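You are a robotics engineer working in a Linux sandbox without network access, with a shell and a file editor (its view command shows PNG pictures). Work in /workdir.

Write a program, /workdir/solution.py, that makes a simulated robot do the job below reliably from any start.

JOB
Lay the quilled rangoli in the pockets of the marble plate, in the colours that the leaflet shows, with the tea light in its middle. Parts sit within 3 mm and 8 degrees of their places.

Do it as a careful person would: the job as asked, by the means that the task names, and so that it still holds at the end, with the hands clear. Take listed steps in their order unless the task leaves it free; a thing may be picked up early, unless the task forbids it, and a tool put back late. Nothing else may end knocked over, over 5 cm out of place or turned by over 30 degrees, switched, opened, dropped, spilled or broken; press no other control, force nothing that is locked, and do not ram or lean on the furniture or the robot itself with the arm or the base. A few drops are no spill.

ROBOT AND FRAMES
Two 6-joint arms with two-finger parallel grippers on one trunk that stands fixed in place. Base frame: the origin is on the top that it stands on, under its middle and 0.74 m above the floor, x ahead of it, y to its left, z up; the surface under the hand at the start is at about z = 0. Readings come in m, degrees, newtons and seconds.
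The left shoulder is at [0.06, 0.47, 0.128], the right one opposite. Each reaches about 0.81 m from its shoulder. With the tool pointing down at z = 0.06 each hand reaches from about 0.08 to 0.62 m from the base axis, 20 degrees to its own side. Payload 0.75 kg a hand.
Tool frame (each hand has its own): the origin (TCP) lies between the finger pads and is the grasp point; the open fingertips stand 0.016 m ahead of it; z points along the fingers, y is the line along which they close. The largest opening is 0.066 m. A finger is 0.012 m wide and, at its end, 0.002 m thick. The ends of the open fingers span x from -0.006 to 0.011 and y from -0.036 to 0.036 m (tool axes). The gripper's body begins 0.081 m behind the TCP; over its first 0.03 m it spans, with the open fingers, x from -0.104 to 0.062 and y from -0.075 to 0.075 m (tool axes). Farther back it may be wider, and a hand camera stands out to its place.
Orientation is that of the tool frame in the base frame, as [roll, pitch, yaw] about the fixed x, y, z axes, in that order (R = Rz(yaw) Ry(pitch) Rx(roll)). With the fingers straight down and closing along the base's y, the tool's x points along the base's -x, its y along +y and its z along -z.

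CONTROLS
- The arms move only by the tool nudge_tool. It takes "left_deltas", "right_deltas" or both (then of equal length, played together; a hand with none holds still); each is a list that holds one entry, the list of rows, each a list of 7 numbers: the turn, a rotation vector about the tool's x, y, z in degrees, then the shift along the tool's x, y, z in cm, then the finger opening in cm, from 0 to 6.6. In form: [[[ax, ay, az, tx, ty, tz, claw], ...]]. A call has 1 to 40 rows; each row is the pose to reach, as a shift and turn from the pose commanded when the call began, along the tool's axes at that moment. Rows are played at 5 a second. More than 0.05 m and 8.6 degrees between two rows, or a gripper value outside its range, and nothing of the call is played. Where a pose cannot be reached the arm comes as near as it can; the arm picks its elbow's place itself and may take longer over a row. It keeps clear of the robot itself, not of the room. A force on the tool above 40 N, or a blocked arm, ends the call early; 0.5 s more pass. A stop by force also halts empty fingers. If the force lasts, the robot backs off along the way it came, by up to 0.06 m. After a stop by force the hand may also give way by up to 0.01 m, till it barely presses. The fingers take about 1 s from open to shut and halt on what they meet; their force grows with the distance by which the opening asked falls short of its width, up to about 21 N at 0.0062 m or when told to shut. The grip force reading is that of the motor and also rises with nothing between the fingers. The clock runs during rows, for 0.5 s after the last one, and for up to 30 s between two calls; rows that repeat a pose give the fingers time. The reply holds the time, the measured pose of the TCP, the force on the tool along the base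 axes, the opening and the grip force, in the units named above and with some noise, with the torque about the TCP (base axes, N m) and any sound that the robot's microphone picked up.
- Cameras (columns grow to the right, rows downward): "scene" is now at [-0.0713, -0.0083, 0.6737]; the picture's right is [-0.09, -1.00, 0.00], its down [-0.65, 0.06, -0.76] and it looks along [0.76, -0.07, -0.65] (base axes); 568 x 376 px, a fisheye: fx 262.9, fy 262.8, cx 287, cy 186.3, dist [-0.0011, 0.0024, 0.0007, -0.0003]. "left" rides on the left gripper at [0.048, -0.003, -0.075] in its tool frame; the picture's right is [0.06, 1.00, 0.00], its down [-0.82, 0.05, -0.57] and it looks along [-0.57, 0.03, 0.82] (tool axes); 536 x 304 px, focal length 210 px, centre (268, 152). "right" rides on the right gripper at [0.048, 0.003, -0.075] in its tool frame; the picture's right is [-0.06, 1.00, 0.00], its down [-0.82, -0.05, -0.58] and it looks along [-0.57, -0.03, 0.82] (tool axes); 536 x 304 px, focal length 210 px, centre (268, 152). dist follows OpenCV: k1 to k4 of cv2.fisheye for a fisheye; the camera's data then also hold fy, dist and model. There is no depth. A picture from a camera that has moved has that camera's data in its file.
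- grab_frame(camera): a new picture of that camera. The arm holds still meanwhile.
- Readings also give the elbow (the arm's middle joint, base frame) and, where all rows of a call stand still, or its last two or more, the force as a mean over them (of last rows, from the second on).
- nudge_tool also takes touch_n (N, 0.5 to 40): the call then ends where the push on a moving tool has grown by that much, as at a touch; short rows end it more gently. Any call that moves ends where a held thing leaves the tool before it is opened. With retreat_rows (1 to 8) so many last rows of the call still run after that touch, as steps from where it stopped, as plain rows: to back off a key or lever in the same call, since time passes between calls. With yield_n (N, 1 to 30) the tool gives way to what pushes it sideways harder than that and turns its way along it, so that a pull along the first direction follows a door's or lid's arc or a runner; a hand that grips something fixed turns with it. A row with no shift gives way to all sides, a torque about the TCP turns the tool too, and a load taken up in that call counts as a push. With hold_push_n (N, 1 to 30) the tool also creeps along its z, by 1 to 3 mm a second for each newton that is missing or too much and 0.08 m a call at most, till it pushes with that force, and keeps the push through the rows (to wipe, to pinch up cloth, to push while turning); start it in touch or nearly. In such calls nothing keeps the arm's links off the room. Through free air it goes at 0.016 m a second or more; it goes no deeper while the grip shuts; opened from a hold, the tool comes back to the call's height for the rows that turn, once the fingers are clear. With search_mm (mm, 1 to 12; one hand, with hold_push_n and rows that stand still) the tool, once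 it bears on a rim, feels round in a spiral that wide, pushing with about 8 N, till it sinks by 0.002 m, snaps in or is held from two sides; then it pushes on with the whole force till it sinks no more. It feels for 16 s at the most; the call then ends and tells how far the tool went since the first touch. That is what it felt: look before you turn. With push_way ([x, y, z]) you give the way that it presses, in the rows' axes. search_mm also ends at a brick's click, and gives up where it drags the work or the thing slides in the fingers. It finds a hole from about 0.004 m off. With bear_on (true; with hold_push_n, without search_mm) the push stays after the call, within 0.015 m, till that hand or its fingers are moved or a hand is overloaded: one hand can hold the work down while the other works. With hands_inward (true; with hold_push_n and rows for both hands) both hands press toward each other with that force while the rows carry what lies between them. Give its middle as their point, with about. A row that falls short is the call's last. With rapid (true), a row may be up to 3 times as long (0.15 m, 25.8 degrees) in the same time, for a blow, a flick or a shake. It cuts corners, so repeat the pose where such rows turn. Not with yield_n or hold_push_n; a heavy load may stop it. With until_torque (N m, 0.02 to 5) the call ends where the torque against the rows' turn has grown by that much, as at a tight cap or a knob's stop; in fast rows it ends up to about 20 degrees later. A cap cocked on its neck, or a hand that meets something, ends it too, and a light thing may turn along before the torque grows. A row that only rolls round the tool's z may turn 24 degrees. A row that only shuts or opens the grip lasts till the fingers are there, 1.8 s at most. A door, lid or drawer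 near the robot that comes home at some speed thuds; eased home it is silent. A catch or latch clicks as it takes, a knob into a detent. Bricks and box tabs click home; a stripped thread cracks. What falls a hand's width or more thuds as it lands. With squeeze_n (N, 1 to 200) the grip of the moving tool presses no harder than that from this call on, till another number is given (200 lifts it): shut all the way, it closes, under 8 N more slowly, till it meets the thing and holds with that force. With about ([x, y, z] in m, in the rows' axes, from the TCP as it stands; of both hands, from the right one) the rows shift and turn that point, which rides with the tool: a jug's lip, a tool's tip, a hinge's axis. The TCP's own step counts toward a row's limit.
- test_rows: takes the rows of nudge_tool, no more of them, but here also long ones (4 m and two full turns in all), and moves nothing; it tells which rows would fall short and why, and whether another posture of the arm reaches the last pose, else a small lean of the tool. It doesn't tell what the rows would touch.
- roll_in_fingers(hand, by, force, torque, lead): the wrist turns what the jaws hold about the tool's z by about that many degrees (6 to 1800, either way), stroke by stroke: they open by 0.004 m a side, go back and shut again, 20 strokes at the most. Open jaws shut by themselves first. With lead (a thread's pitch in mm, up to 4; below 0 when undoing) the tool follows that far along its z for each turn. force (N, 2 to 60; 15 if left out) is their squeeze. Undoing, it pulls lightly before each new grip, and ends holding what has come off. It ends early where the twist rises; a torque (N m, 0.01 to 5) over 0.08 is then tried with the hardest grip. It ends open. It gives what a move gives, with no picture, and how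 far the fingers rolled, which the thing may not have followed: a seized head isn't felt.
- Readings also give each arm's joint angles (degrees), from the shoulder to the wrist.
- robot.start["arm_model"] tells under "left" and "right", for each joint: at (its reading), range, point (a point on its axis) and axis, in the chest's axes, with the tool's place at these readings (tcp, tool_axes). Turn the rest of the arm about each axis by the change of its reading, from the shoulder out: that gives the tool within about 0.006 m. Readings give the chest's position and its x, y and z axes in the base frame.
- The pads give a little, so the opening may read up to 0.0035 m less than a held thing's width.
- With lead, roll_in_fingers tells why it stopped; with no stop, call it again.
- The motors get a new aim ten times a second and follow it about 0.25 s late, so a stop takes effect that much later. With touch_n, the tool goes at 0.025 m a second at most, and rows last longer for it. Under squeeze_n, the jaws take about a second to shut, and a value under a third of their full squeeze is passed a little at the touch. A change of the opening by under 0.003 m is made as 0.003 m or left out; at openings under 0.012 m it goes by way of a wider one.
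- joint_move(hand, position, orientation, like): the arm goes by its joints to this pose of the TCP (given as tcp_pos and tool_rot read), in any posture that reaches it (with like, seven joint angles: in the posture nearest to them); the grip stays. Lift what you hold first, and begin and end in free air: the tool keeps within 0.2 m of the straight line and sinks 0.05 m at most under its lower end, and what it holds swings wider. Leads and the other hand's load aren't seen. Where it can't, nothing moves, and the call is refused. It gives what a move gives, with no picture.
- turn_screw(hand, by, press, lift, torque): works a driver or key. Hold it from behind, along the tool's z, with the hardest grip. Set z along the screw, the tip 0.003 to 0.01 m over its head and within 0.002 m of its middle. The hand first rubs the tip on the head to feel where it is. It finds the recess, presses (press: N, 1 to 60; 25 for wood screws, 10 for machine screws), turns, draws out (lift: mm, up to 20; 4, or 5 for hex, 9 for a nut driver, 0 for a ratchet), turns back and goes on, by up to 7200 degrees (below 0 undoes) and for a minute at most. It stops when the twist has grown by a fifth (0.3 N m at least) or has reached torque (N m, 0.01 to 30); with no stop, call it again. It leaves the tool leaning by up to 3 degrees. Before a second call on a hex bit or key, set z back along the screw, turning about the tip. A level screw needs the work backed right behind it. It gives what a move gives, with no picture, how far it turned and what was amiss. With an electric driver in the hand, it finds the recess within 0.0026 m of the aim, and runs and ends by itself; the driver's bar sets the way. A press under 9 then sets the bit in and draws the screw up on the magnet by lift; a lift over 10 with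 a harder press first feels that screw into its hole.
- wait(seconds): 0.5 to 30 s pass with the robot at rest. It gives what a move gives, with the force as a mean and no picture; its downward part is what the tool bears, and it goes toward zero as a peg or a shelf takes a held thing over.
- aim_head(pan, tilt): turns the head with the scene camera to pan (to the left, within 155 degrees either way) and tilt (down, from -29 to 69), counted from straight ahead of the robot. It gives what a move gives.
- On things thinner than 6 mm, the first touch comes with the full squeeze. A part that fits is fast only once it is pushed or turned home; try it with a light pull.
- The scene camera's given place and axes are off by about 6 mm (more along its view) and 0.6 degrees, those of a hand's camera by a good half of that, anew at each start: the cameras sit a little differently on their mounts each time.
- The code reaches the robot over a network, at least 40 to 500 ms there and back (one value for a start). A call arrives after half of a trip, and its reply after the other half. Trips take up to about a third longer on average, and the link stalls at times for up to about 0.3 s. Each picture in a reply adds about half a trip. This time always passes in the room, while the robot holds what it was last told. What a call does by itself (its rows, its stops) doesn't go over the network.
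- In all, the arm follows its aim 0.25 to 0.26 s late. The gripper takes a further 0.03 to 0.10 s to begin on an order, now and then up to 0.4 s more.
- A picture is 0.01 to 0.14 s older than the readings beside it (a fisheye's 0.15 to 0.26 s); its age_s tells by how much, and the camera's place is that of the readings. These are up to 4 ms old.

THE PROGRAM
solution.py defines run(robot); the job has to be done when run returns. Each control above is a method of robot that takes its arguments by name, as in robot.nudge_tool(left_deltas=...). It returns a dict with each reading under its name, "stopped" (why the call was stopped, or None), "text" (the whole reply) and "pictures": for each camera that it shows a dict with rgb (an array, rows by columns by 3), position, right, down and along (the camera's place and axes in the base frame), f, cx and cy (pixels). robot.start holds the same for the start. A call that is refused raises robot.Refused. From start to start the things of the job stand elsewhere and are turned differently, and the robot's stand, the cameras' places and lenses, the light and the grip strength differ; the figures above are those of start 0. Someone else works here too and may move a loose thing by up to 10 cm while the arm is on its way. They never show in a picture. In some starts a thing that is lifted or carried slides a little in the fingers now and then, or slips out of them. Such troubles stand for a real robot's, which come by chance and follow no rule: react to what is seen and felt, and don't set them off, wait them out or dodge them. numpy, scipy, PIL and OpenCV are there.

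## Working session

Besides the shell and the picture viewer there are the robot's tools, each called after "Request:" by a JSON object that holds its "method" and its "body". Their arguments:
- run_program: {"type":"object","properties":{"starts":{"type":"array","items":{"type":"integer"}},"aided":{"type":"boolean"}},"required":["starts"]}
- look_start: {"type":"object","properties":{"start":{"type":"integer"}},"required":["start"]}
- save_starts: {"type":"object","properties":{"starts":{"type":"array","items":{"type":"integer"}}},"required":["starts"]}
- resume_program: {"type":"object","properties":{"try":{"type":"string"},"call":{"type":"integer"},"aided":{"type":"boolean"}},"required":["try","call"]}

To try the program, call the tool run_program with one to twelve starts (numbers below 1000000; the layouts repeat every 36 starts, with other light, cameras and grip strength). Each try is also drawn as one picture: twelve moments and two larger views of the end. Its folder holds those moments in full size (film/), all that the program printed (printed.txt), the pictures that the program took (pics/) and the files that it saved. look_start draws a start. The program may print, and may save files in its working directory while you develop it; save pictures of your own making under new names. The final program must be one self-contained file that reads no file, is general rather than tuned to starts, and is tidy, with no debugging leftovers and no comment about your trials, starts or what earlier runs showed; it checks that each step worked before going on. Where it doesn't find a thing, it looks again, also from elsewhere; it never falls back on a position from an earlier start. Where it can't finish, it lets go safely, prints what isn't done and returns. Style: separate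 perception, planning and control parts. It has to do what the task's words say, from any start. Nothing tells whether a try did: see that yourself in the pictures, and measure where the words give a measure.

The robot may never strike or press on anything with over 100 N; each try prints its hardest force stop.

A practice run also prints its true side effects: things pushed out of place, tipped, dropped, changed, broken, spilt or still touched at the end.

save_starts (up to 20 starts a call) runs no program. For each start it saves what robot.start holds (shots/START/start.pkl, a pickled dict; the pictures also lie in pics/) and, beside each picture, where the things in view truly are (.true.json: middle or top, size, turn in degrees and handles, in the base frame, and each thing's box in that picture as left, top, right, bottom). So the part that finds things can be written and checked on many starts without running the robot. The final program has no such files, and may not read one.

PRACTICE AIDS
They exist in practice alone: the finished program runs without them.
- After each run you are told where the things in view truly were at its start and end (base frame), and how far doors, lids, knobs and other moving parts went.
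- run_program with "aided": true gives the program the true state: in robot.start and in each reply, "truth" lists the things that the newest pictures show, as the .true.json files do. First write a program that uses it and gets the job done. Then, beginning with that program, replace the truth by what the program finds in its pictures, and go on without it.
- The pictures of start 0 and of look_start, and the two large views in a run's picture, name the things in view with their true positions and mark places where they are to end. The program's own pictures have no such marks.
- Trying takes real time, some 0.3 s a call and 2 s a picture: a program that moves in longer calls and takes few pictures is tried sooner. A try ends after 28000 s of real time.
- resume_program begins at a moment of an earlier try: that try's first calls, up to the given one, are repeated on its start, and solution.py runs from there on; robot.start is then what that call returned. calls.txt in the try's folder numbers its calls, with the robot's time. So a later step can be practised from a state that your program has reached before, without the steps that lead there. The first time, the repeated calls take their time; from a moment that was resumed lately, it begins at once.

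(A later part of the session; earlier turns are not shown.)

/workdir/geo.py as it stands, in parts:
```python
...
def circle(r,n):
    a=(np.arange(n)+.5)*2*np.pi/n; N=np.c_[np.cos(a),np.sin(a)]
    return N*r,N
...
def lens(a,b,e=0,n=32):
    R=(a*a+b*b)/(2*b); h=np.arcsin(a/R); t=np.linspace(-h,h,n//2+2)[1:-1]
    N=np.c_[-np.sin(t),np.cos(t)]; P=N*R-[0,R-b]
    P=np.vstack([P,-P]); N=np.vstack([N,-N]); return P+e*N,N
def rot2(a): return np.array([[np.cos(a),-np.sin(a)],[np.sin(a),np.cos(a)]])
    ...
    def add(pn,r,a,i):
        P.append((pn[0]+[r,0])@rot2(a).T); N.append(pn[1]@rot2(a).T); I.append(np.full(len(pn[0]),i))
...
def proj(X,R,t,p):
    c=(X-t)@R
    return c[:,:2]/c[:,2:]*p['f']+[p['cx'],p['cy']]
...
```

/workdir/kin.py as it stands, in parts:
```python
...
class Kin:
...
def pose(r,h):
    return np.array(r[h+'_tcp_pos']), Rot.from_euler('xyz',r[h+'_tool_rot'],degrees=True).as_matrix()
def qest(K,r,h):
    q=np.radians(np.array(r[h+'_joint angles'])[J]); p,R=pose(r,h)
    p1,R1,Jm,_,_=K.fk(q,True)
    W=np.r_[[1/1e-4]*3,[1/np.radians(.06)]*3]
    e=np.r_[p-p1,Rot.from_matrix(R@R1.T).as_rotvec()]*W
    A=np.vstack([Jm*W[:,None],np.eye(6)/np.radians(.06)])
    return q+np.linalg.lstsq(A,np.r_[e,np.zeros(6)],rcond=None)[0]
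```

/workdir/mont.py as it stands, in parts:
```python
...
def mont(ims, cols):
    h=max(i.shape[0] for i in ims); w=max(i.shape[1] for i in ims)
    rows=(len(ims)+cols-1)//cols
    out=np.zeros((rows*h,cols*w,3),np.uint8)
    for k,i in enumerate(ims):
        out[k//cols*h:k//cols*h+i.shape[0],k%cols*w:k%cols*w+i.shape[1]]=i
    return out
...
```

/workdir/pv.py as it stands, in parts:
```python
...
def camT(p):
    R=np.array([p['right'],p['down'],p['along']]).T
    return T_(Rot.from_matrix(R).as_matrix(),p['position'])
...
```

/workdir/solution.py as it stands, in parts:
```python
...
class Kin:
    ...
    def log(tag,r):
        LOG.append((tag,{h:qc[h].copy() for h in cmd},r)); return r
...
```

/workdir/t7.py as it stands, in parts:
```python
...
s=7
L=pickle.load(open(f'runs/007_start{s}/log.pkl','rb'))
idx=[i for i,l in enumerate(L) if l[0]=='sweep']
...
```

```bash
cd /workdir; cat t4.py; cat t8.py; cat solution.py; cat mont.py up.py; ls runs runs/007_start0 | head -50
```

```text
import pickle,sys,time
from pv import *
from kin import *
from scipy.optimize import least_squares
np.set_printoptions(precision=2,suppress=True,linewidth=200)
D=pickle.load(open('cal1.pkl','rb'))
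def ex(v): return T_(Rot.from_rotvec(v[3:]).as_matrix(),v[:3])
def lg(T): return np.r_[T[:3,3],Rot.from_matrix(T[:3,:3]).as_rotvec()]
for key,V in D.items():
    h=key[1]; K=Kin(V[0][4])
    Ms=[np.linalg.inv(T_(*pose(v[0],h)[::-1]))@v[3] for v in V]
    M=T_(Rot.from_matrix([m[:3,:3] for m in Ms]).mean().as_matrix(),np.median([m[:3,3] for m in Ms],0))
    Q=[];G=[]
    for v in V:
        T=v[3]@np.linalg.inv(M); q=K.ik(T[:3,3],T[:3,:3],np.radians(np.array(v[0][h+'_joint angles'])[J])); Q.append(q)
        p,R,Jm,A,P=K.fk(q,True)
        g=np.array([0,0,-1.]); tq=lambda j,x: A[j]@np.cross(x-P[j],g)
        cm=p-0.1*R[:,2]
        G.append([tq(1,P[2]),tq(1,cm),tq(2,cm),tq(3,cm),tq(4,cm),tq(4,p+R[:,0]*.1)])
    Q=np.array(Q);G=np.array(G)
    def model(x,i):
        d=x[:6].copy(); d[1]+=x[6]*G[i,0]+x[7]*G[i,1]; d[2]+=x[8]*G[i,2]; d[3]+=x[9]*G[i,3]; d[4]+=x[10]*G[i,4]
        p,R=K.fk(Q[i]+d); return ex(np.r_[x[11:13],0,0,0,x[13]])@T_(R,p)@M@ex(x[14:20])
    def res(x):
        out=[]
        for i,v in enumerate(V):
            W=model(x,i); o=np.linalg.inv(M)
            a=W@o@ex([0,0,.02,0,0,0]); b=v[2]@o@ex([0,0,.02,0,0,0])
            out.append(np.r_[(b[:3,3]-a[:3,3])*1000,Rot.from_matrix(b[:3,:3]@a[:3,:3].T).as_rotvec(degrees=True)*3])
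        return np.r_[np.concatenate(out),x/sg*.3]
    for name,sag in (('nosag',1e-6),('sag',.1)):
        sg=np.r_[[.05]*6,[sag]*5,.001,.001,.01,[.003]*3,[.01]*3]
        o=least_squares(res,np.zeros(20),x_scale=sg)
        r=o.fun[:-20].reshape(-1,6)/[1,1,1,3,3,3]
        print(key,name,'rms',r.std(0),'max',abs(r).max(0))
        print('   off',np.degrees(o.x[:6]),'sag',np.degrees(o.x[6:11]),'pl',o.x[11:13]*1000,'mount',o.x[14:17]*1000,np.degrees(o.x[17:]))
    if key==(0,'left'):
        for i,v in enumerate(V[:26]):
            W=model(o.x,i); Tt=np.linalg.inv(ex(np.r_[o.x[11:13],0,0,0,o.x[13]]))@v[2]@np.linalg.inv(M@ex(o.x[14:20]))
            print(np.degrees(K.ik(Tt[:3,3],Tt[:3,:3],Q[i])-Q[i]),r[i],np.degrees(Q[i]).round(), np.sign(Q[i]-Q[i-1]))
import pickle,cv2,numpy as np,glob
from scipy.optimize import least_squares
np.set_printoptions(precision=3,suppress=True,linewidth=200)
def fproj(X,p):
    c=(X-p['position'])@np.array([p['right'],p['down'],p['along']]).T
    r=np.hypot(c[...,0],c[...,1]); th=np.arctan2(r,c[...,2]); k=p['dist']
    td=th*(1+k[0]*th**2+k[1]*th**4+k[2]*th**6+k[3]*th**8)
    return c[...,:2]*(td/r)[...,None]*[p['f'],p['fy']]+[p['cx']-.5,p['cy']-.5]
if __name__=='__main__':
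  for s in (0,7):
    L=pickle.load(open(f'runs/006_start{s}/log.pkl','rb')); p=L[4][2]['pictures']['scene']
    m=cv2.morphologyEx((p['rgb'].min(2)>185).astype(np.uint8),cv2.MORPH_CLOSE,np.ones((3,3)))
    cs=[c[:,0] for c in cv2.findContours(m,0,1)[0] if cv2.contourArea(c)>5000]
    c=min(cs,key=lambda c:c[:,1].mean())
    U=np.array([c[np.argmax(c@d)] for d in ([-1,1],[1,1],[1,-1],[-1,-1])]); print(U.tolist())
    def cor(x):
        e=np.array([-np.sin(x[2]),np.cos(x[2]),0]); u=np.array([np.cos(x[2])*np.sin(x[5]),np.sin(x[2])*np.sin(x[5]),np.cos(x[5])]); o=np.array([x[0],x[1],0])
        return np.array([o+e*x[3]/2,o-e*x[3]/2,o-e*x[3]/2+u*x[4],o+e*x[3]/2+u*x[4]])
    o=least_squares(lambda x:(fproj(cor(x),p)-U).ravel(),[.5,0,0,.4,.3,.3]); print(o.x,np.degrees(o.x[5]),o.fun)
  from mont import mont
  ims=[]
  for s in range(36):
    p=pickle.load(open(f'shots/{s}/start.pkl','rb'))['pictures']['scene']
    x,y=np.meshgrid(np.arange(.62,.08,-.003),np.arange(.62,-.62,-.003),indexing='ij')
    u=fproj(np.stack([x,y,0*x+.01],-1),p).astype(np.float32)
    im=cv2.remap(p['rgb'][:,:,::-1],u,None,cv2.INTER_LINEAR); cv2.putText(im,str(s),(2,14),0,.5,(0,255,255)); im[40,::4]=(0,0,255); ims.append(im)
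  cv2.imwrite('v/a.png',mont(ims,4))
import numpy as np
from scipy.spatial.transform import Rotation as Rot
J=[0,1,3,4,5,6]
class Kin:
    def __init__(s,m):
        s.q0=np.radians(np.array(m['at'])[J]); s.pt=np.array(m['point'])[J]+[0,0,0.128]
        s.ax=np.array(m['axis'])[J]; s.ax/=np.linalg.norm(s.ax,axis=1)[:,None]
        s.p0=np.array(m['tcp'])+[0,0,0.128]; s.R0=Rot.from_matrix(np.array(m['tool_axes']).T).as_matrix()
    def fk(s,q,jac=False):
        R=np.eye(3); t=np.zeros(3); A=[];P=[]
        for i in range(6):
            A.append(R@s.ax[i]); P.append(R@s.pt[i]+t)
            Ri=Rot.from_rotvec(s.ax[i]*(q[i]-s.q0[i])).as_matrix()
            t=t+R@(s.pt[i]-Ri@s.pt[i]); R=R@Ri
        p=R@s.p0+t; Rt=R@s.R0
        if jac:
            A=np.array(A);P=np.array(P)
            return p,Rt,np.vstack([np.cross(A,p-P).T,A.T]),A,P
        return p,Rt
    def ik(s,p,R,q):
        q=q.copy()
        for _ in range(20):
            p1,R1,Jm,_,_=s.fk(q,True)
            e=np.r_[p-p1,Rot.from_matrix(R@R1.T).as_rotvec()]
            q+=np.linalg.solve(Jm,e)
            if abs(e).max()<1e-8: break
        return q
def pose(r,h):
    return np.array(r[h+'_tcp_pos']), Rot.from_euler('xyz',r[h+'_tool_rot'],degrees=True).as_matrix()
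import pickle
LOG=[]
DOWN=np.diag([-1.,1,-1])
def Rz(a): return Rot.from_euler('z',a,degrees=True).as_matrix()
def run(robot):
    r=robot.start
    K={h:Kin(r['arm_model'][h]) for h in ('left','right')}
    cmd={h:(pose(r,h)[0],DOWN.copy()) for h in K}
    qc={h:K[h].ik(*cmd[h],K[h].q0) for h in K}
    def log(tag,r):
        LOG.append((tag,{h:qc[h].copy() for h in cmd},r)); return r
    def goq(h,q,g=6.6,hold=0,tag='go'):
        p0,R0=cmd[h]; p,R=K[h].fk(q)
        d=R0.T@(p-p0); w=Rot.from_matrix(R0.T@R).as_rotvec(degrees=True)
        n=int(max(1,np.ceil(np.linalg.norm(d)/0.03),np.ceil(np.linalg.norm(w)/8.4)))
        rows=[list(w*k/n)+list(d*100*k/n)+[g] for k in list(range(1,n+1))+[n]*hold]
        r=robot.nudge_tool(**{h+'_deltas':[rows]})
        cmd[h]=(p,R); qc[h]=q
        assert np.linalg.norm(pose(r,h)[0]-p)<0.025
        return log(tag,r)
    def go(h,p,y,**kw):
        q=qc[h]; p0,R0=cmd[h]; R=Rz(y)@DOWN; w=Rot.from_matrix(R@R0.T).as_rotvec()
        for s in np.linspace(0,1,11): q=K[h].ik(p0+s*(np.array(p)-p0),Rot.from_rotvec(w*s).as_matrix()@R0,q)
        return goq(h,q,**kw)
    def shot(c): return log('shot',robot.grab_frame(camera=c))
    log('start',r)
    go('right',[0.25,-0.45,0.25],0); go('left',[0.25,0.45,0.25],0)
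    st=np.radians([.05,.2,.12,.1,.08,.06])
    for h,sg in (('left',1),('right',-1)):
        for P in ([0.34,0.0,0.10],[0.3,0.25*sg,0.10]):
            go(h,P,0,hold=5)
            for s in [1]*12+[-1]*22+[1]*20:
                goq(h,qc[h]+s*st,tag='sweep')
            for k in range(3): log('wait',robot.wait(seconds=1))
        if h=='left': go(h,[0.25,0.45*sg,0.25],0)
    if abs(r['right_tcp_pos'][0]-0.3073)<1e-3:
        for h,P in (('right',(.445,-.23)),('right',(.45,-.365)),('right',(.331,-.295)),('left',(.354,.296)),('left',(.37,.216))):
            go(h,[*P,0.14],90,hold=2); shot(h)
            go(h,[*P,0.06],90,hold=2); shot(h)
            go(h,[*P,0.14],90)
            if P[0]<.4: go(h,[*P,0.06],0,hold=2); shot(h)
            else: go(h,[*P,0.06],170,hold=2); shot(h)
    pickle.dump(LOG,open('log.pkl','wb'))
import cv2, numpy as np, sys
def mont(ims, cols):
    h=max(i.shape[0] for i in ims); w=max(i.shape[1] for i in ims)
    rows=(len(ims)+cols-1)//cols
    out=np.zeros((rows*h,cols*w,3),np.uint8)
    for k,i in enumerate(ims):
        out[k//cols*h:k//cols*h+i.shape[0],k%cols*w:k%cols*w+i.shape[1]]=i
    return out
if __name__=='__main__':
    # mont.py out cols scale files
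    s=float(sys.argv[3]); ims=[]
    for f in sys.argv[4:]:
        im=cv2.resize(cv2.imread(f),None,fx=s,fy=s,interpolation=cv2.INTER_CUBIC if s>1 else cv2.INTER_AREA)
        cv2.putText(im,f[-32:],(2,12),0,0.4,(0,255,255),1); ims.append(im)
    cv2.imwrite(sys.argv[1],mont(ims,int(sys.argv[2])))
import sys, cv2
# up.py src dst scale [x0 y0 x1 y1]
a=sys.argv
im=cv2.imread(a[1]); s=float(a[3])
if len(a)>4:
    x0,y0,x1,y1=map(int,a[4:8]); im=im[y0:y1,x0:x1]
cv2.imwrite(a[2],cv2.resize(im,None,fx=s,fy=s,interpolation=cv2.INTER_CUBIC))
runs:
002_start1
004_start0
005_start0
005_start12
005_start7
006_start0
006_start7
007_start0
007_start7

runs/007_start0:
calls.txt
film
film.png
log.pkl
pics
printed.txt
solution.py
```

View /workdir/start0/pics/000_scene.png

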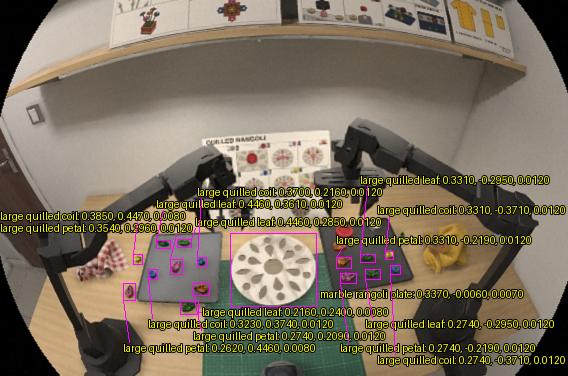

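```bash
cd /workdir; ls runs/007_start0/pics | head -40; python3 mont.py v/a.png 3 1.0 $(ls runs/007_start0/pics/*.png | tail -15); cat runs/007_start0/printed.txt | tail -40; cat shots/0/pics/000_scene.true.json | head -c 3000
```

```text
000_left.json
000_left.png
000_right.json
000_right.png
000_scene.json
000_scene.png
273_right.json
273_right.png
276_right.json
276_right.png
279_right.json
279_right.png
281_right.json
281_right.png
283_right.json
283_right.png
287_right.json
287_right.png
289_right.json
289_right.png
291_right.json
291_right.png
294_right.json
294_right.png
296_left.json
296_left.png
299_left.json
299_left.png
302_left.json
302_left.png
304_left.json
304_left.png
306_left.json
306_left.png
310_left.json
310_left.png
{"time_s": 0.0, "things": [{"name": "marble rangoli plate", "centre": [0.337, -0.006, 0.007], "size": [0.25, 0.25, 0.014], "yaw": -83.0, "tilt": 0, "foot_top_z": [0.0, 0.014], "box": [230, 233, 316, 306]}, {"name": "large quilled petal", "centre": [0.354, 0.296, 0.012], "size": [0.044, 0.027, 0.015], "yaw": 151.0, "tilt": 0, "foot_top_z": [0.004, 0.019], "box": [170, 259, 182, 274]}, {"name": "large quilled leaf", "centre": [0.216, 0.24, 0.008], "size": [0.046, 0.019, 0.015], "yaw": -62.0, "tilt": 0, "foot_top_z": [0.0, 0.015], "box": [180, 301, 198, 314]}, {"name": "large quilled coil", "centre": [0.323, 0.374, 0.012], "size": [0.023, 0.023, 0.015], "yaw": -95.0, "tilt": 0, "foot_top_z": [0.004, 0.019], "box": [148, 269, 157, 279]}, {"name": "large quilled petal", "centre": [0.274, 0.209, 0.012], "size": [0.044, 0.027, 0.015], "yaw": -93.0, "tilt": 0, "foot_top_z": [0.004, 0.019], "box": [193, 283, 209, 295]}, {"name": "large quilled leaf", "centre": [0.446, 0.285, 0.012], "size": [0.046, 0.019, 0.015], "yaw": -93.0, "tilt": 0, "foot_top_z":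 [0.004, 0.019], "box": [177, 239, 191, 247]}, {"name": "large quilled coil", "centre": [0.385, 0.447, 0.008], "size": [0.023, 0.023, 0.015], "yaw": -136.0, "tilt": 0, "foot_top_z": [0.0, 0.015], "box": [133, 254, 142, 264]}, {"name": "large quilled petal", "centre": [0.262, 0.446, 0.008], "size": [0.044, 0.027, 0.015], "yaw": -177.0, "tilt": 0, "foot_top_z": [0.0, 0.015], "box": [123, 283, 135, 300]}, {"name": "large quilled leaf", "centre": [0.446, 0.361, 0.012], "size": [0.046, 0.019, 0.015], "yaw": 83.0, "tilt": 0, "foot_top_z": [0.004, 0.019], "box": [156, 240, 170, 248]}, {"name": "large quilled coil", "centre": [0.37, 0.216, 0.012], "size": [0.023, 0.023, 0.015], "yaw": -20.0, "tilt": 0, "foot_top_z": [0.004, 0.019], "box": [197, 257, 206, 266]}, {"name": "large quilled petal", "centre": [0.331, -0.219, 0.012], "size": [0.044, 0.027, 0.015], "yaw": 101.0, "tilt": 0, "foot_top_z": [0.004, 0.019], "box": [336, 257, 351, 268]}, {"name": "large quilled leaf", "centre": [0.274, -0.295, 0.012], "size": [0.046, 0.019, 0.015], "yaw": -80.0, "tilt": 0, "foot_top_z": [0.004, 0.019], "box": [365, 269, 380, 279]}, {"name": "large quilled coil", "centre": [0.331, -0.371, 0.012], "size": [0.023, 0.023, 0.015], "yaw": -90.0, "tilt": 0, "foot_top_z": [0.004, 0.019], "box": [385, 251, 393, 259]}, {"name": "large quilled petal", "centre": [0.274, -0.219, 0.012], "size": [0.044, 0.027, 0.015], "yaw": 95.0, "tilt": 0, "foot_top_z": [0.004, 0.019], "box": [340, 273, 356, 283]}, {"name": "large quilled leaf", "centre": [0.331, -0.295, 0.012], "size": [0.046, 0.019, 0.015], "yaw": -88.0, "tilt": 0, "foot_top_z": [0.004, 0.019], "box": [360, 254, 375, 262]}, {"name": "large quilled coil", "centre": [0.274, -0.371, 0.012], "size": [0.023, 0.023, 0.015], "yaw": -96.0, "tilt": 0, "foot_top_z":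 [0.004, 0.019], "box": [390, 265, 400, 274]}]}
```

View /workdir/v/a.png

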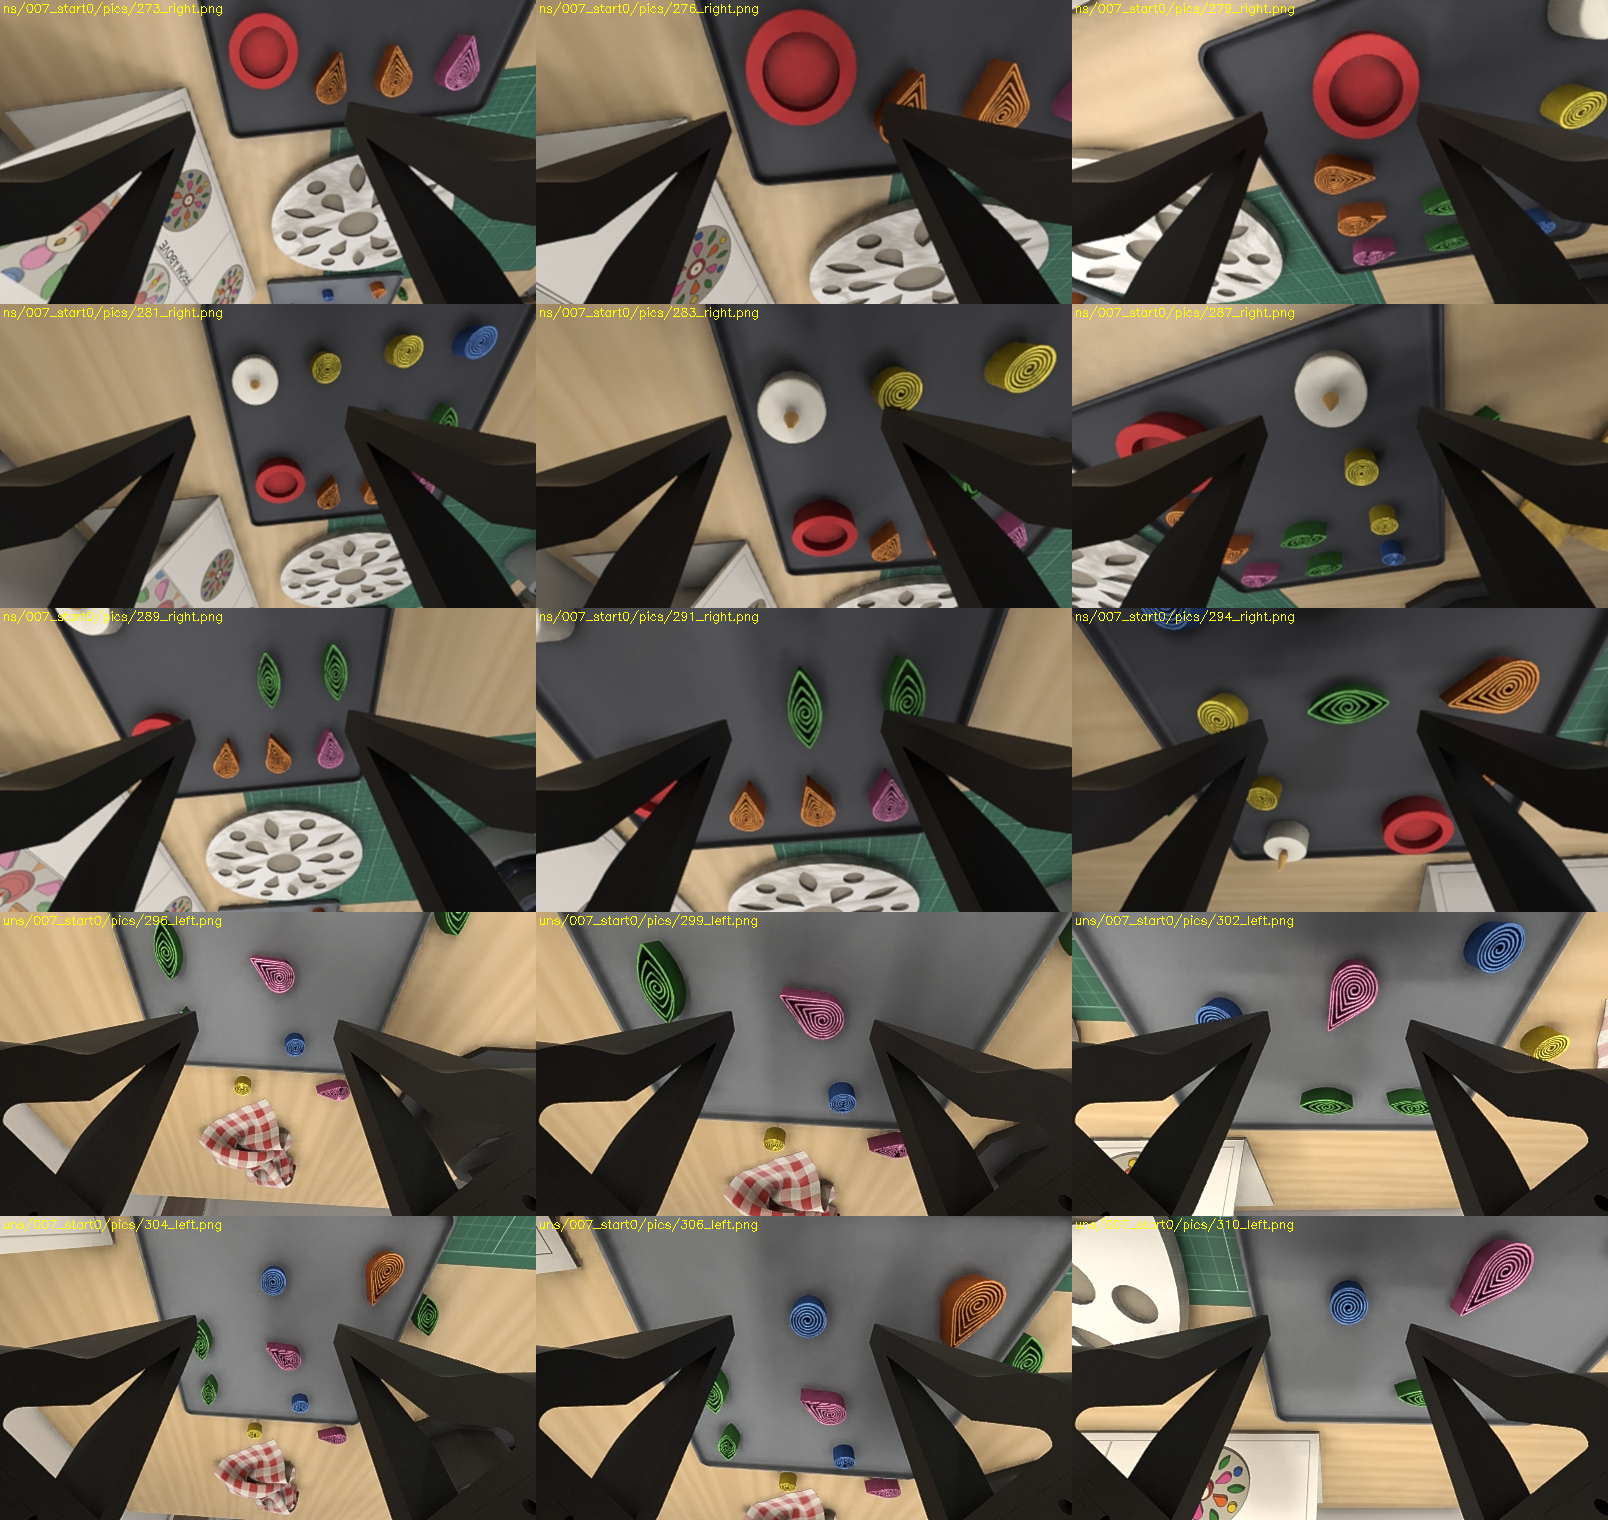

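```bash
cd /workdir; cat > t10.py <<'E'
import pickle,cv2
from kin import *
np.set_printoptions(precision=2,suppress=True,linewidth=200)
rows=[]
for s in (0,7):
    L=pickle.load(open(f'runs/007_start{s}/log.pkl','rb'))
    K={h:Kin(L[0][2]['arm_model'][h]) for h in ('left','right')}
    sw=[l for l in L if l[0]=='sweep']
    for b in range(4):
        h='left' if b<2 else 'right'
        S=sw[b*54:(b+1)*54]
        qc=np.degrees([l[1][h] for l in S]); q=np.degrees([qest(K[h],l[2],h) for l in S])
        ims=[]
        for j in range(6):
            im=np.full((190,250,3),255,np.uint8)
            a=qc[:,j]-qc[:,j].mean(); c=q[:,j]-qc[:,j].mean(); sc=80/abs(a).max(); c=c-c.mean()
            for k in range(54):
                cv2.circle(im,(10+4*k,int(95-a[k]*sc)),1,(180,180,180),-1); cv2.circle(im,(10+4*k,int(95-c[k]*sc)),2,(0,0,200),-1)
            cv2.putText(im,f'{s}{h[0]}{b} j{j} +-{abs(a).max():.2f}',(2,12),0,.4,(0,0,0)); ims.append(im)
        rows.append(np.hstack(ims))
cv2.imwrite('v/b.png',np.vstack(rows))
E
python3 t10.py; python3 t8.py >/dev/null
```

```text
(no output)
```

View /workdir/v/b.png

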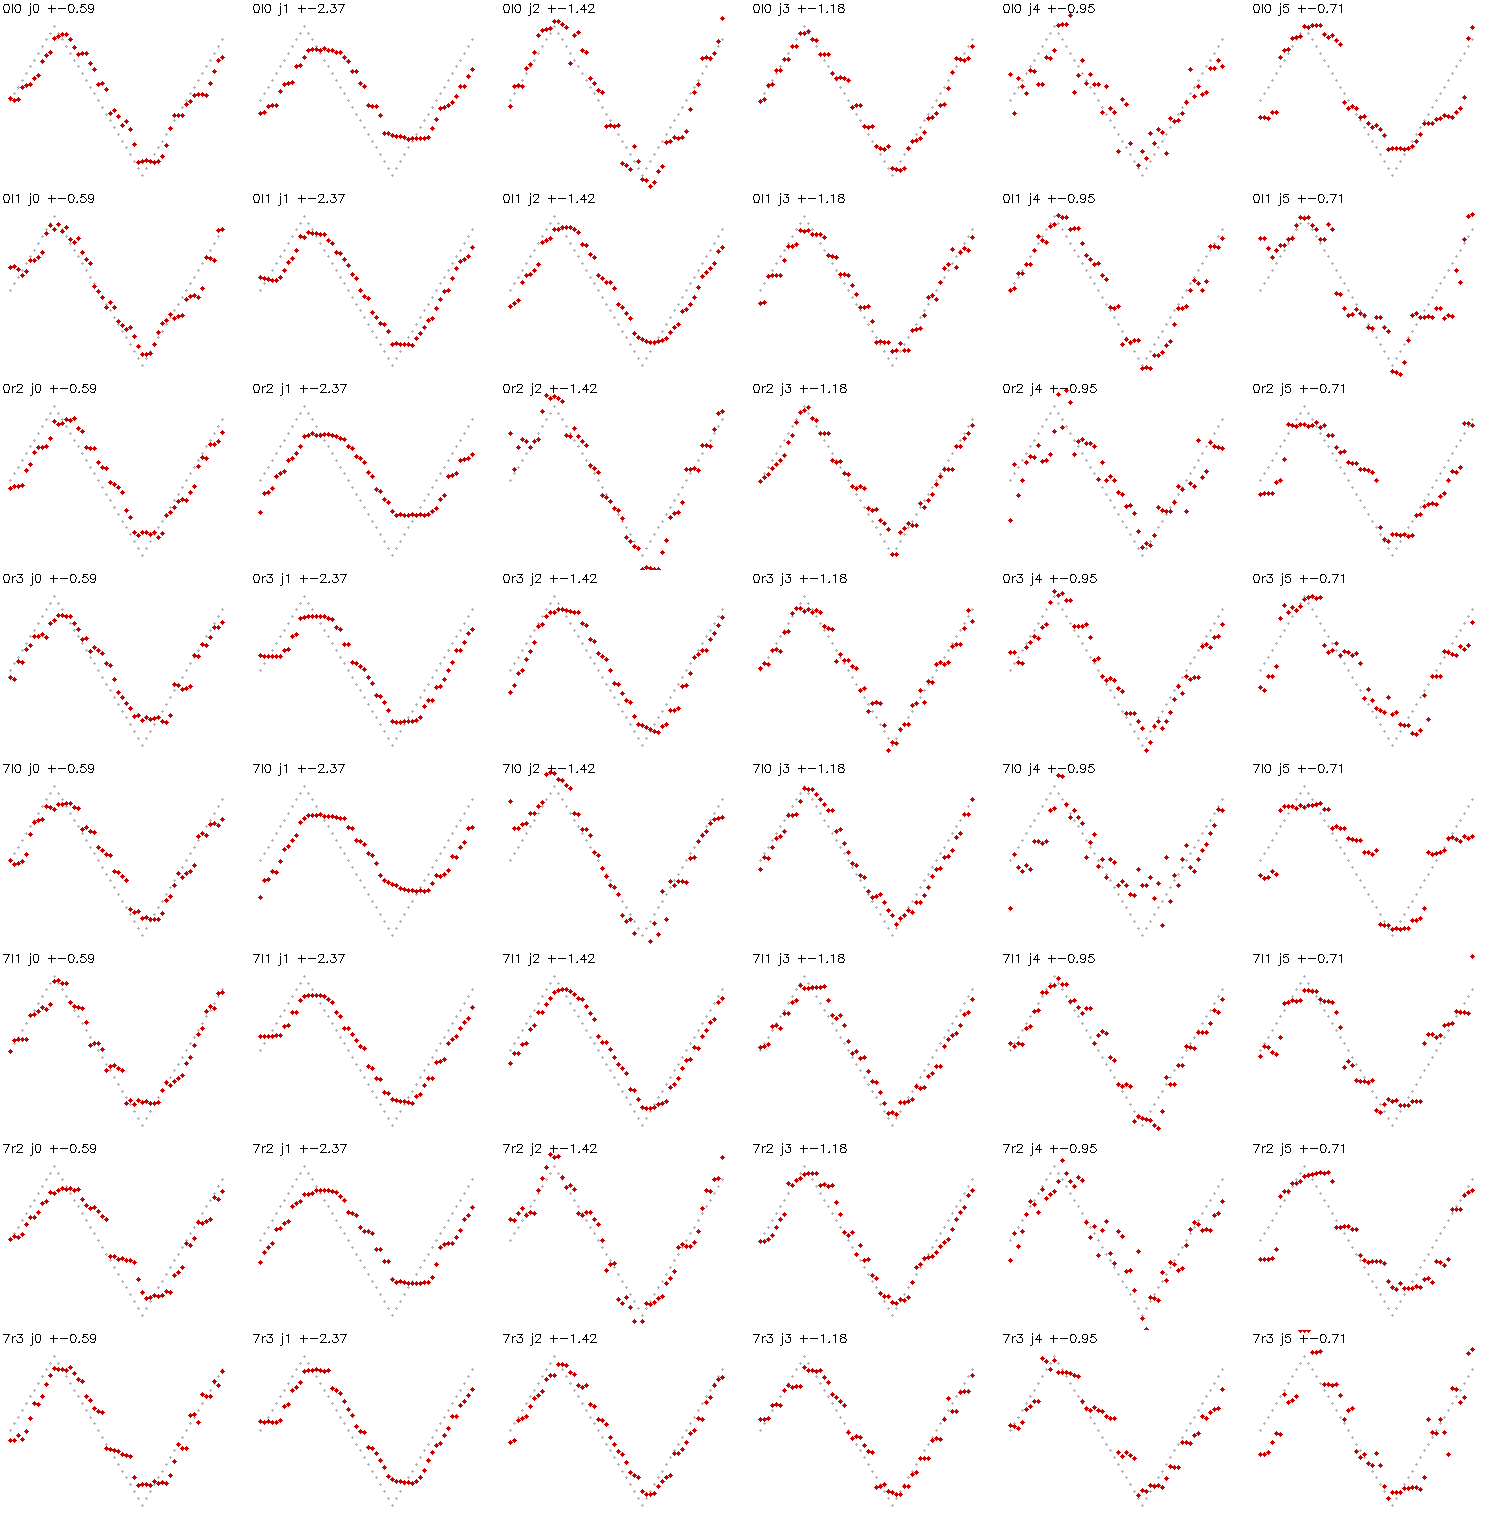

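View /workdir/v/a.png

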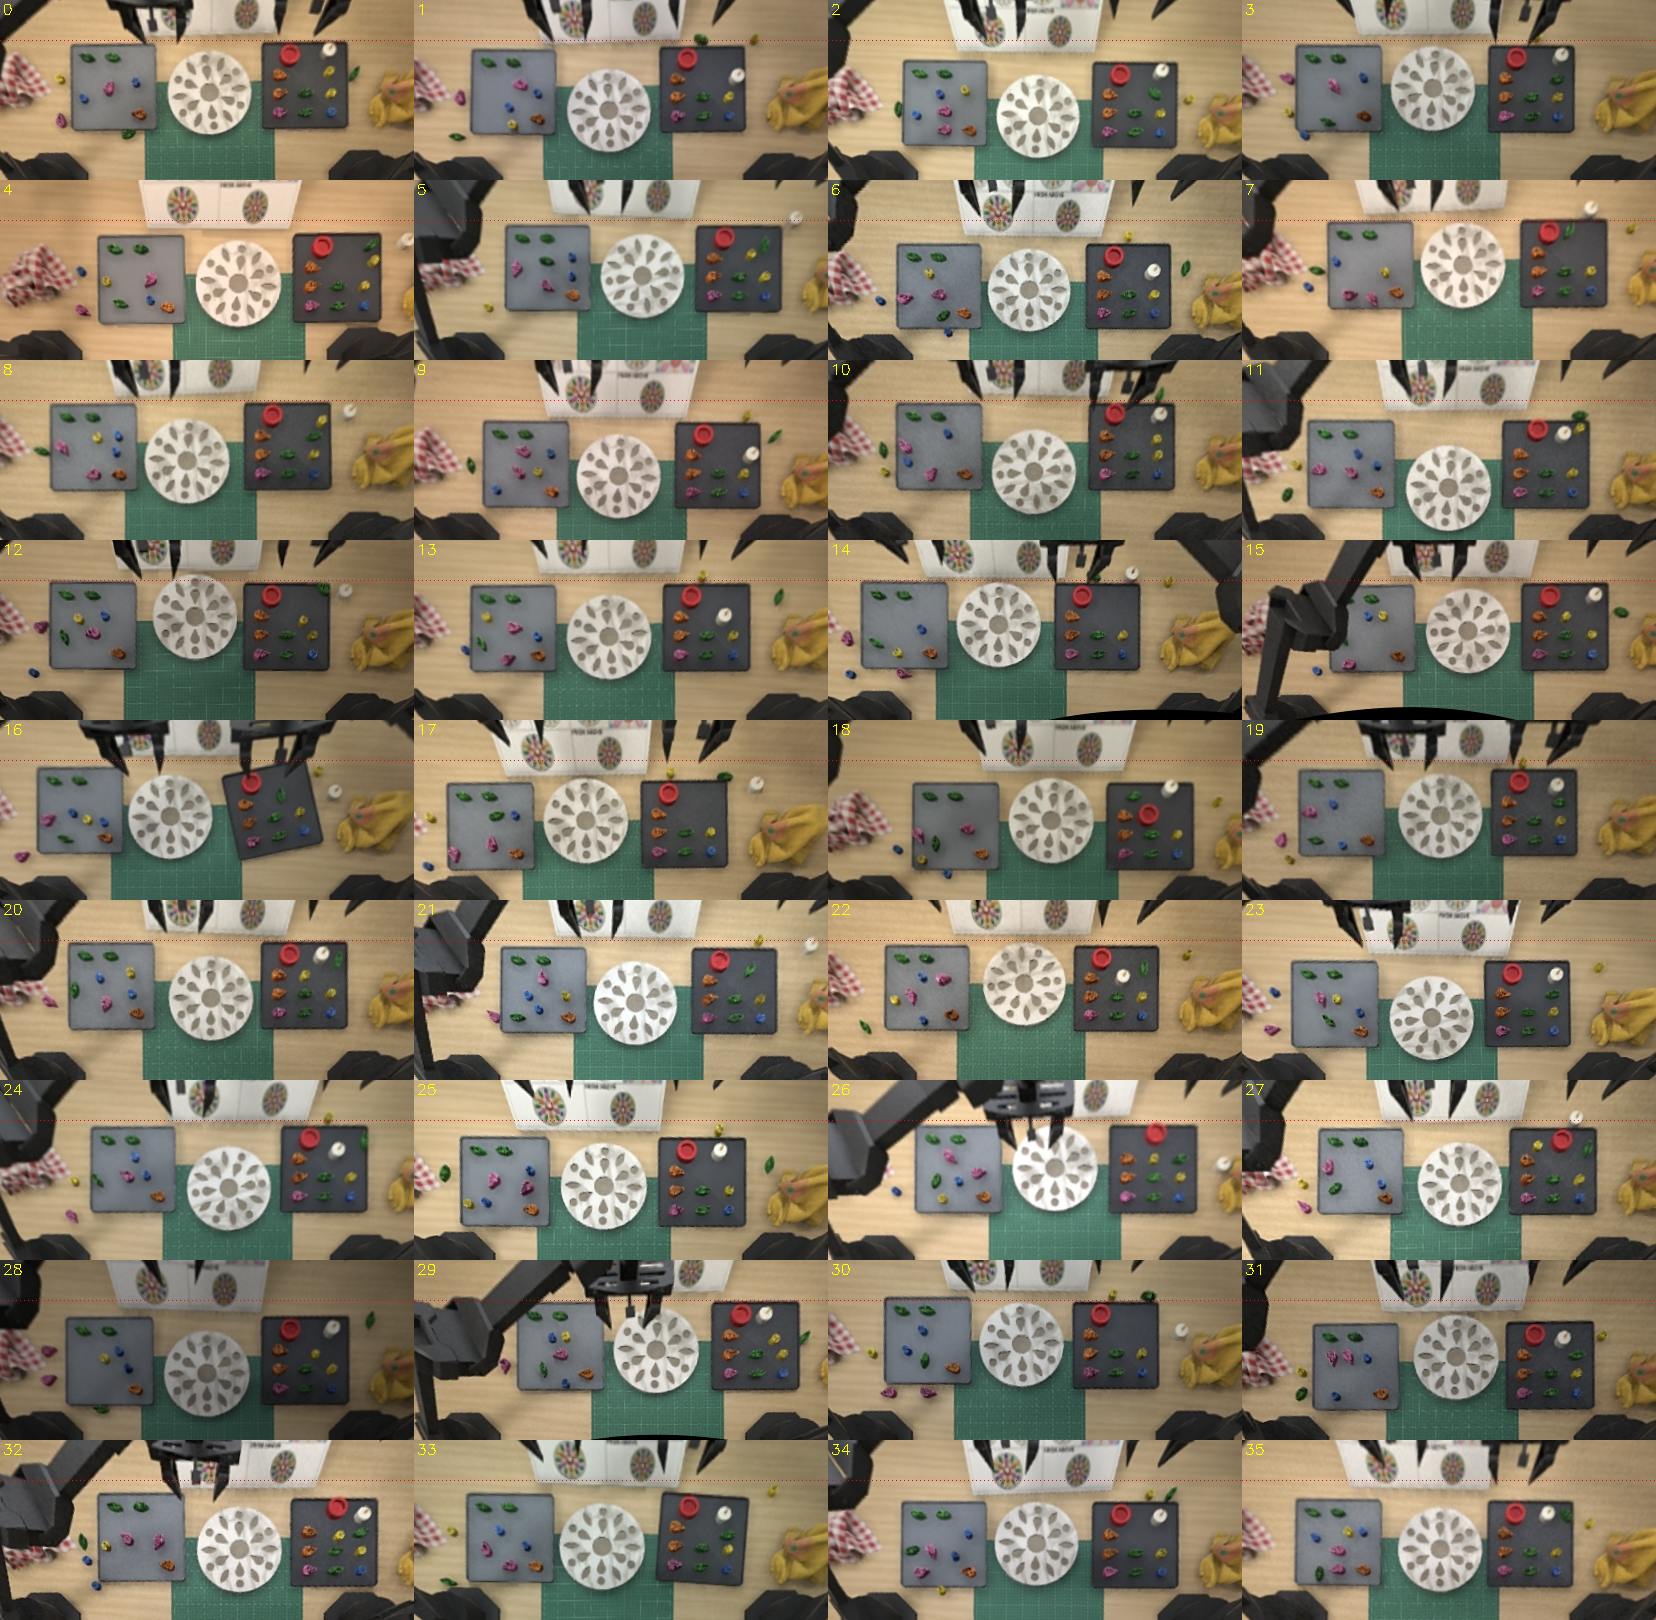

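```bash
cd /workdir; cat > t11.py <<'E'
import pickle,cv2,json
from kin import *
from pv import *
from mont import mont
np.set_printoptions(precision=4,suppress=True,linewidth=200)
L=pickle.load(open('runs/006_start0/log.pkl','rb'))
print(json.dumps(L[0][2]['arm_model']['left']))
print(json.dumps(L[0][2]['arm_model']['right']))
ims=[];last=None
F=np.array([[-.006,0,.016],[.006,0,.016],[.006,.003,.016],[-.006,.003,.016],[-.03,0,-.055],[.022,0,-.055],[.022,.03,-.055],[-.03,.03,-.055]])
seen=set()
for tag,c,r in L:
    if 'left_grip_width' in r: last=r
    if r.get('pictures') and 'left' in r['pictures'] and tag!='start':
        w=round(last['left_grip_width'],3); p=r['pictures']['left']
        if w>0.06 or w in seen: continue
        seen.add(w)
        P,R=pose(last,'left'); T=camT(p)
        im=cv2.resize(((p['rgb'][:,:,::-1]/255.)**.55*255).astype(np.uint8),None,fx=1.5,fy=1.5)
        for sg in (1,-1):
            X=(F+[0,w/2,0])*[1,sg,1]@R.T+P
            u=proj(X,T[:3,:3],T[:3,3],p)*1.5
            for a,b in ((0,1),(1,2),(2,3),(3,0),(0,4),(1,5),(2,6),(3,7)): cv2.line(im,tuple(u[a].astype(int)),tuple(u[b].astype(int)),(0,0,255),1)
        ims.append(im)
cv2.imwrite('v/a.png',mont(ims[:6],2))
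# clearances
for s in range(36):
    th=json.load(open(f'shots/{s}/pics/000_scene.true.json'))['things']
    parts=[t for t in th if 'quilled' in t['name']]
    O=[]
    for t in parts:
        k=t['name'].split()[-1]
        o={'coil':circle(.0115,24)[0],'leaf':lens(.023,.0095)[0],'petal':lens(.023,.0135)[0]}[k]
        O.append(o@rot2(np.radians(t['yaw'])).T+t['centre'][:2])
    g=min((np.linalg.norm(O[i][:,None]-O[j],axis=2).min(),parts[i]['name'][14:],parts[j]['name'][14:]) for i in range(len(O)) for j in range(i))
    print(s,len(parts),round(g[0]*1000),g[1:],sorted({t['foot_top_z'][0] for t in parts}),max(t['tilt'] for t in parts),end=' | ')
E
python3 t11.py
```

```text
{"at": [52.82, 20.67, 0.0, 64.96, 0.14, 95.32, 52.43], "range": [[-175.0, 175.0], [-104.0, 70.0], [0.0, 0.0], [2.0, 178.0], [-175.0, 175.0], [-105.0, 126.0], [-175.0, 175.0]], "point": [[0.06, 0.47, -0.048], [0.06, 0.47, 0.0], [0.06, 0.47, 0.0], [0.1577, 0.3413, 0.2597], [0.2782, 0.1824, 0.275], [0.3384, 0.1029, 0.2826], [0.3372, 0.1042, 0.1779]], "axis": [[0.0, 0.0, -1.0], [0.7967, 0.6043, 0.0], [0.0, 0.0, 0.0], [0.7967, 0.6043, 0.0], [-0.6026, 0.7944, -0.0762], [0.7968, 0.6042, -0.0024], [0.0119, -0.0117, 0.9999]], "slides": [false, false, false, false, false, false, false], "tcp": [0.3361, 0.1053, 0.0829], "tool_axes": [[-0.9999, 0.0062, 0.0112], [0.0063, 0.9999, 0.0116], [-0.0111, 0.0117, -0.9999]]}
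{"at": [50.2, 6.14, 0.0, 76.3, -0.04, 98.4, 49.95], "range": [[-175.0, 175.0], [-104.0, 70.0], [0.0, 0.0], [2.0, 178.0], [-175.0, 175.0], [-105.0, 126.0], [-175.0, 175.0]], "point": [[0.06, -0.47, -0.048], [0.06, -0.47, 0.0], [0.06, -0.47, 0.0], [0.1184, -0.3998, 0.2919], [0.2454, -0.2475, 0.3183], [0.3088, -0.1714, 0.3314], [0.3079, -0.1726, 0.2267]], "axis": [[0.0, 0.0, 1.0], [-0.7683, 0.6401, 0.0], [0.0, 0.0, 0.0], [-0.7683, 0.6401, 0.0], [0.6345, 0.7616, 0.1315], [-0.7682, 0.6402, -0.0008], [-0.0088, -0.0117, -0.9999]], "slides": [false, false, false, false, false, false, false], "tcp": [0.3071, -0.1737, 0.1317], "tool_axes": [[-1.0, -0.0035, 0.008], [-0.0036, 0.9999, -0.0117], [-0.008, -0.0117, -0.9999]]}
0 15 30 ('petal', 'petal') [0.0, 0.004] 0 | 1 15 30 ('petal', 'petal') [0.0, 0.004] 0 | 2 15 30 ('coil', 'petal') [0.0, 0.004] 0 | 3 15 30 ('petal', 'petal') [0.0, 0.004] 0 | 4 15 22 ('coil', 'petal') [0.0, 0.004] 0 | 5 15 30 ('petal', 'petal') [0.0, 0.004] 0 | 6 15 22 ('petal', 'leaf') [0.0, 0.004] 0 | 7 15 30 ('petal', 'petal') [0.0, 0.004] 0 | 8 15 25 ('coil', 'coil') [0.0, 0.004] 0 | 9 15 30 ('petal', 'leaf') [0.0, 0.004] 0 | 10 15 20 ('coil', 'petal') [0.0, 0.004] 0 | 11 15 30 ('petal', 'petal') [0.0, 0.004] 0 | 12 15 30 ('petal', 'petal') [0.0, 0.004] 0 | 13 15 30 ('petal', 'petal') [0.0, 0.004] 0 | 14 15 30 ('petal', 'petal') [0.0, 0.004] 0 | 15 15 23 ('coil', 'coil') [0.0, 0.004] 0 | 16 15 22 ('petal', 'coil') [0.0, 0.004] 0 | 17 15 24 ('coil', 'leaf') [0.0, 0.004] 0 | 18 15 25 ('leaf', 'petal') [0.0, 0.004] 0 | 19 15 30 ('petal', 'petal') [0.0, 0.004] 0 | 20 15 30 ('petal', 'petal') [0.0, 0.004] 0 | 21 15 20 ('leaf', 'petal') [0.0, 0.004] 0 | 22 15 25 ('coil', 'petal') [0.0, 0.004] 0 | 23 15 22 ('petal', 'coil') [0.0, 0.004] 0 | 24 15 29 ('coil', 'petal')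 [0.0, 0.004] 0 | 25 15 23 ('petal', 'coil') [0.0, 0.004] 0 | 26 15 30 ('petal', 'petal') [0.0, 0.004] 0 | 27 15 19 ('petal', 'coil') [0.0, 0.004] 0 | 28 15 24 ('coil', 'coil') [0.0, 0.004] 0 | 29 15 19 ('coil', 'coil') [0.0, 0.004] 0 | 30 15 30 ('petal', 'petal') [0.0, 0.004] 0 | 31 15 22 ('petal', 'petal') [0.0, 0.004] 0 | 32 15 25 ('coil', 'leaf') [0.0, 0.004] 0 | 33 15 30 ('petal', 'petal') [0.0, 0.004] 0 | 34 15 27 ('leaf', 'petal') [0.0, 0.004] 0 | 35 15 20 ('coil', 'coil') [0.004] 0 | 
```

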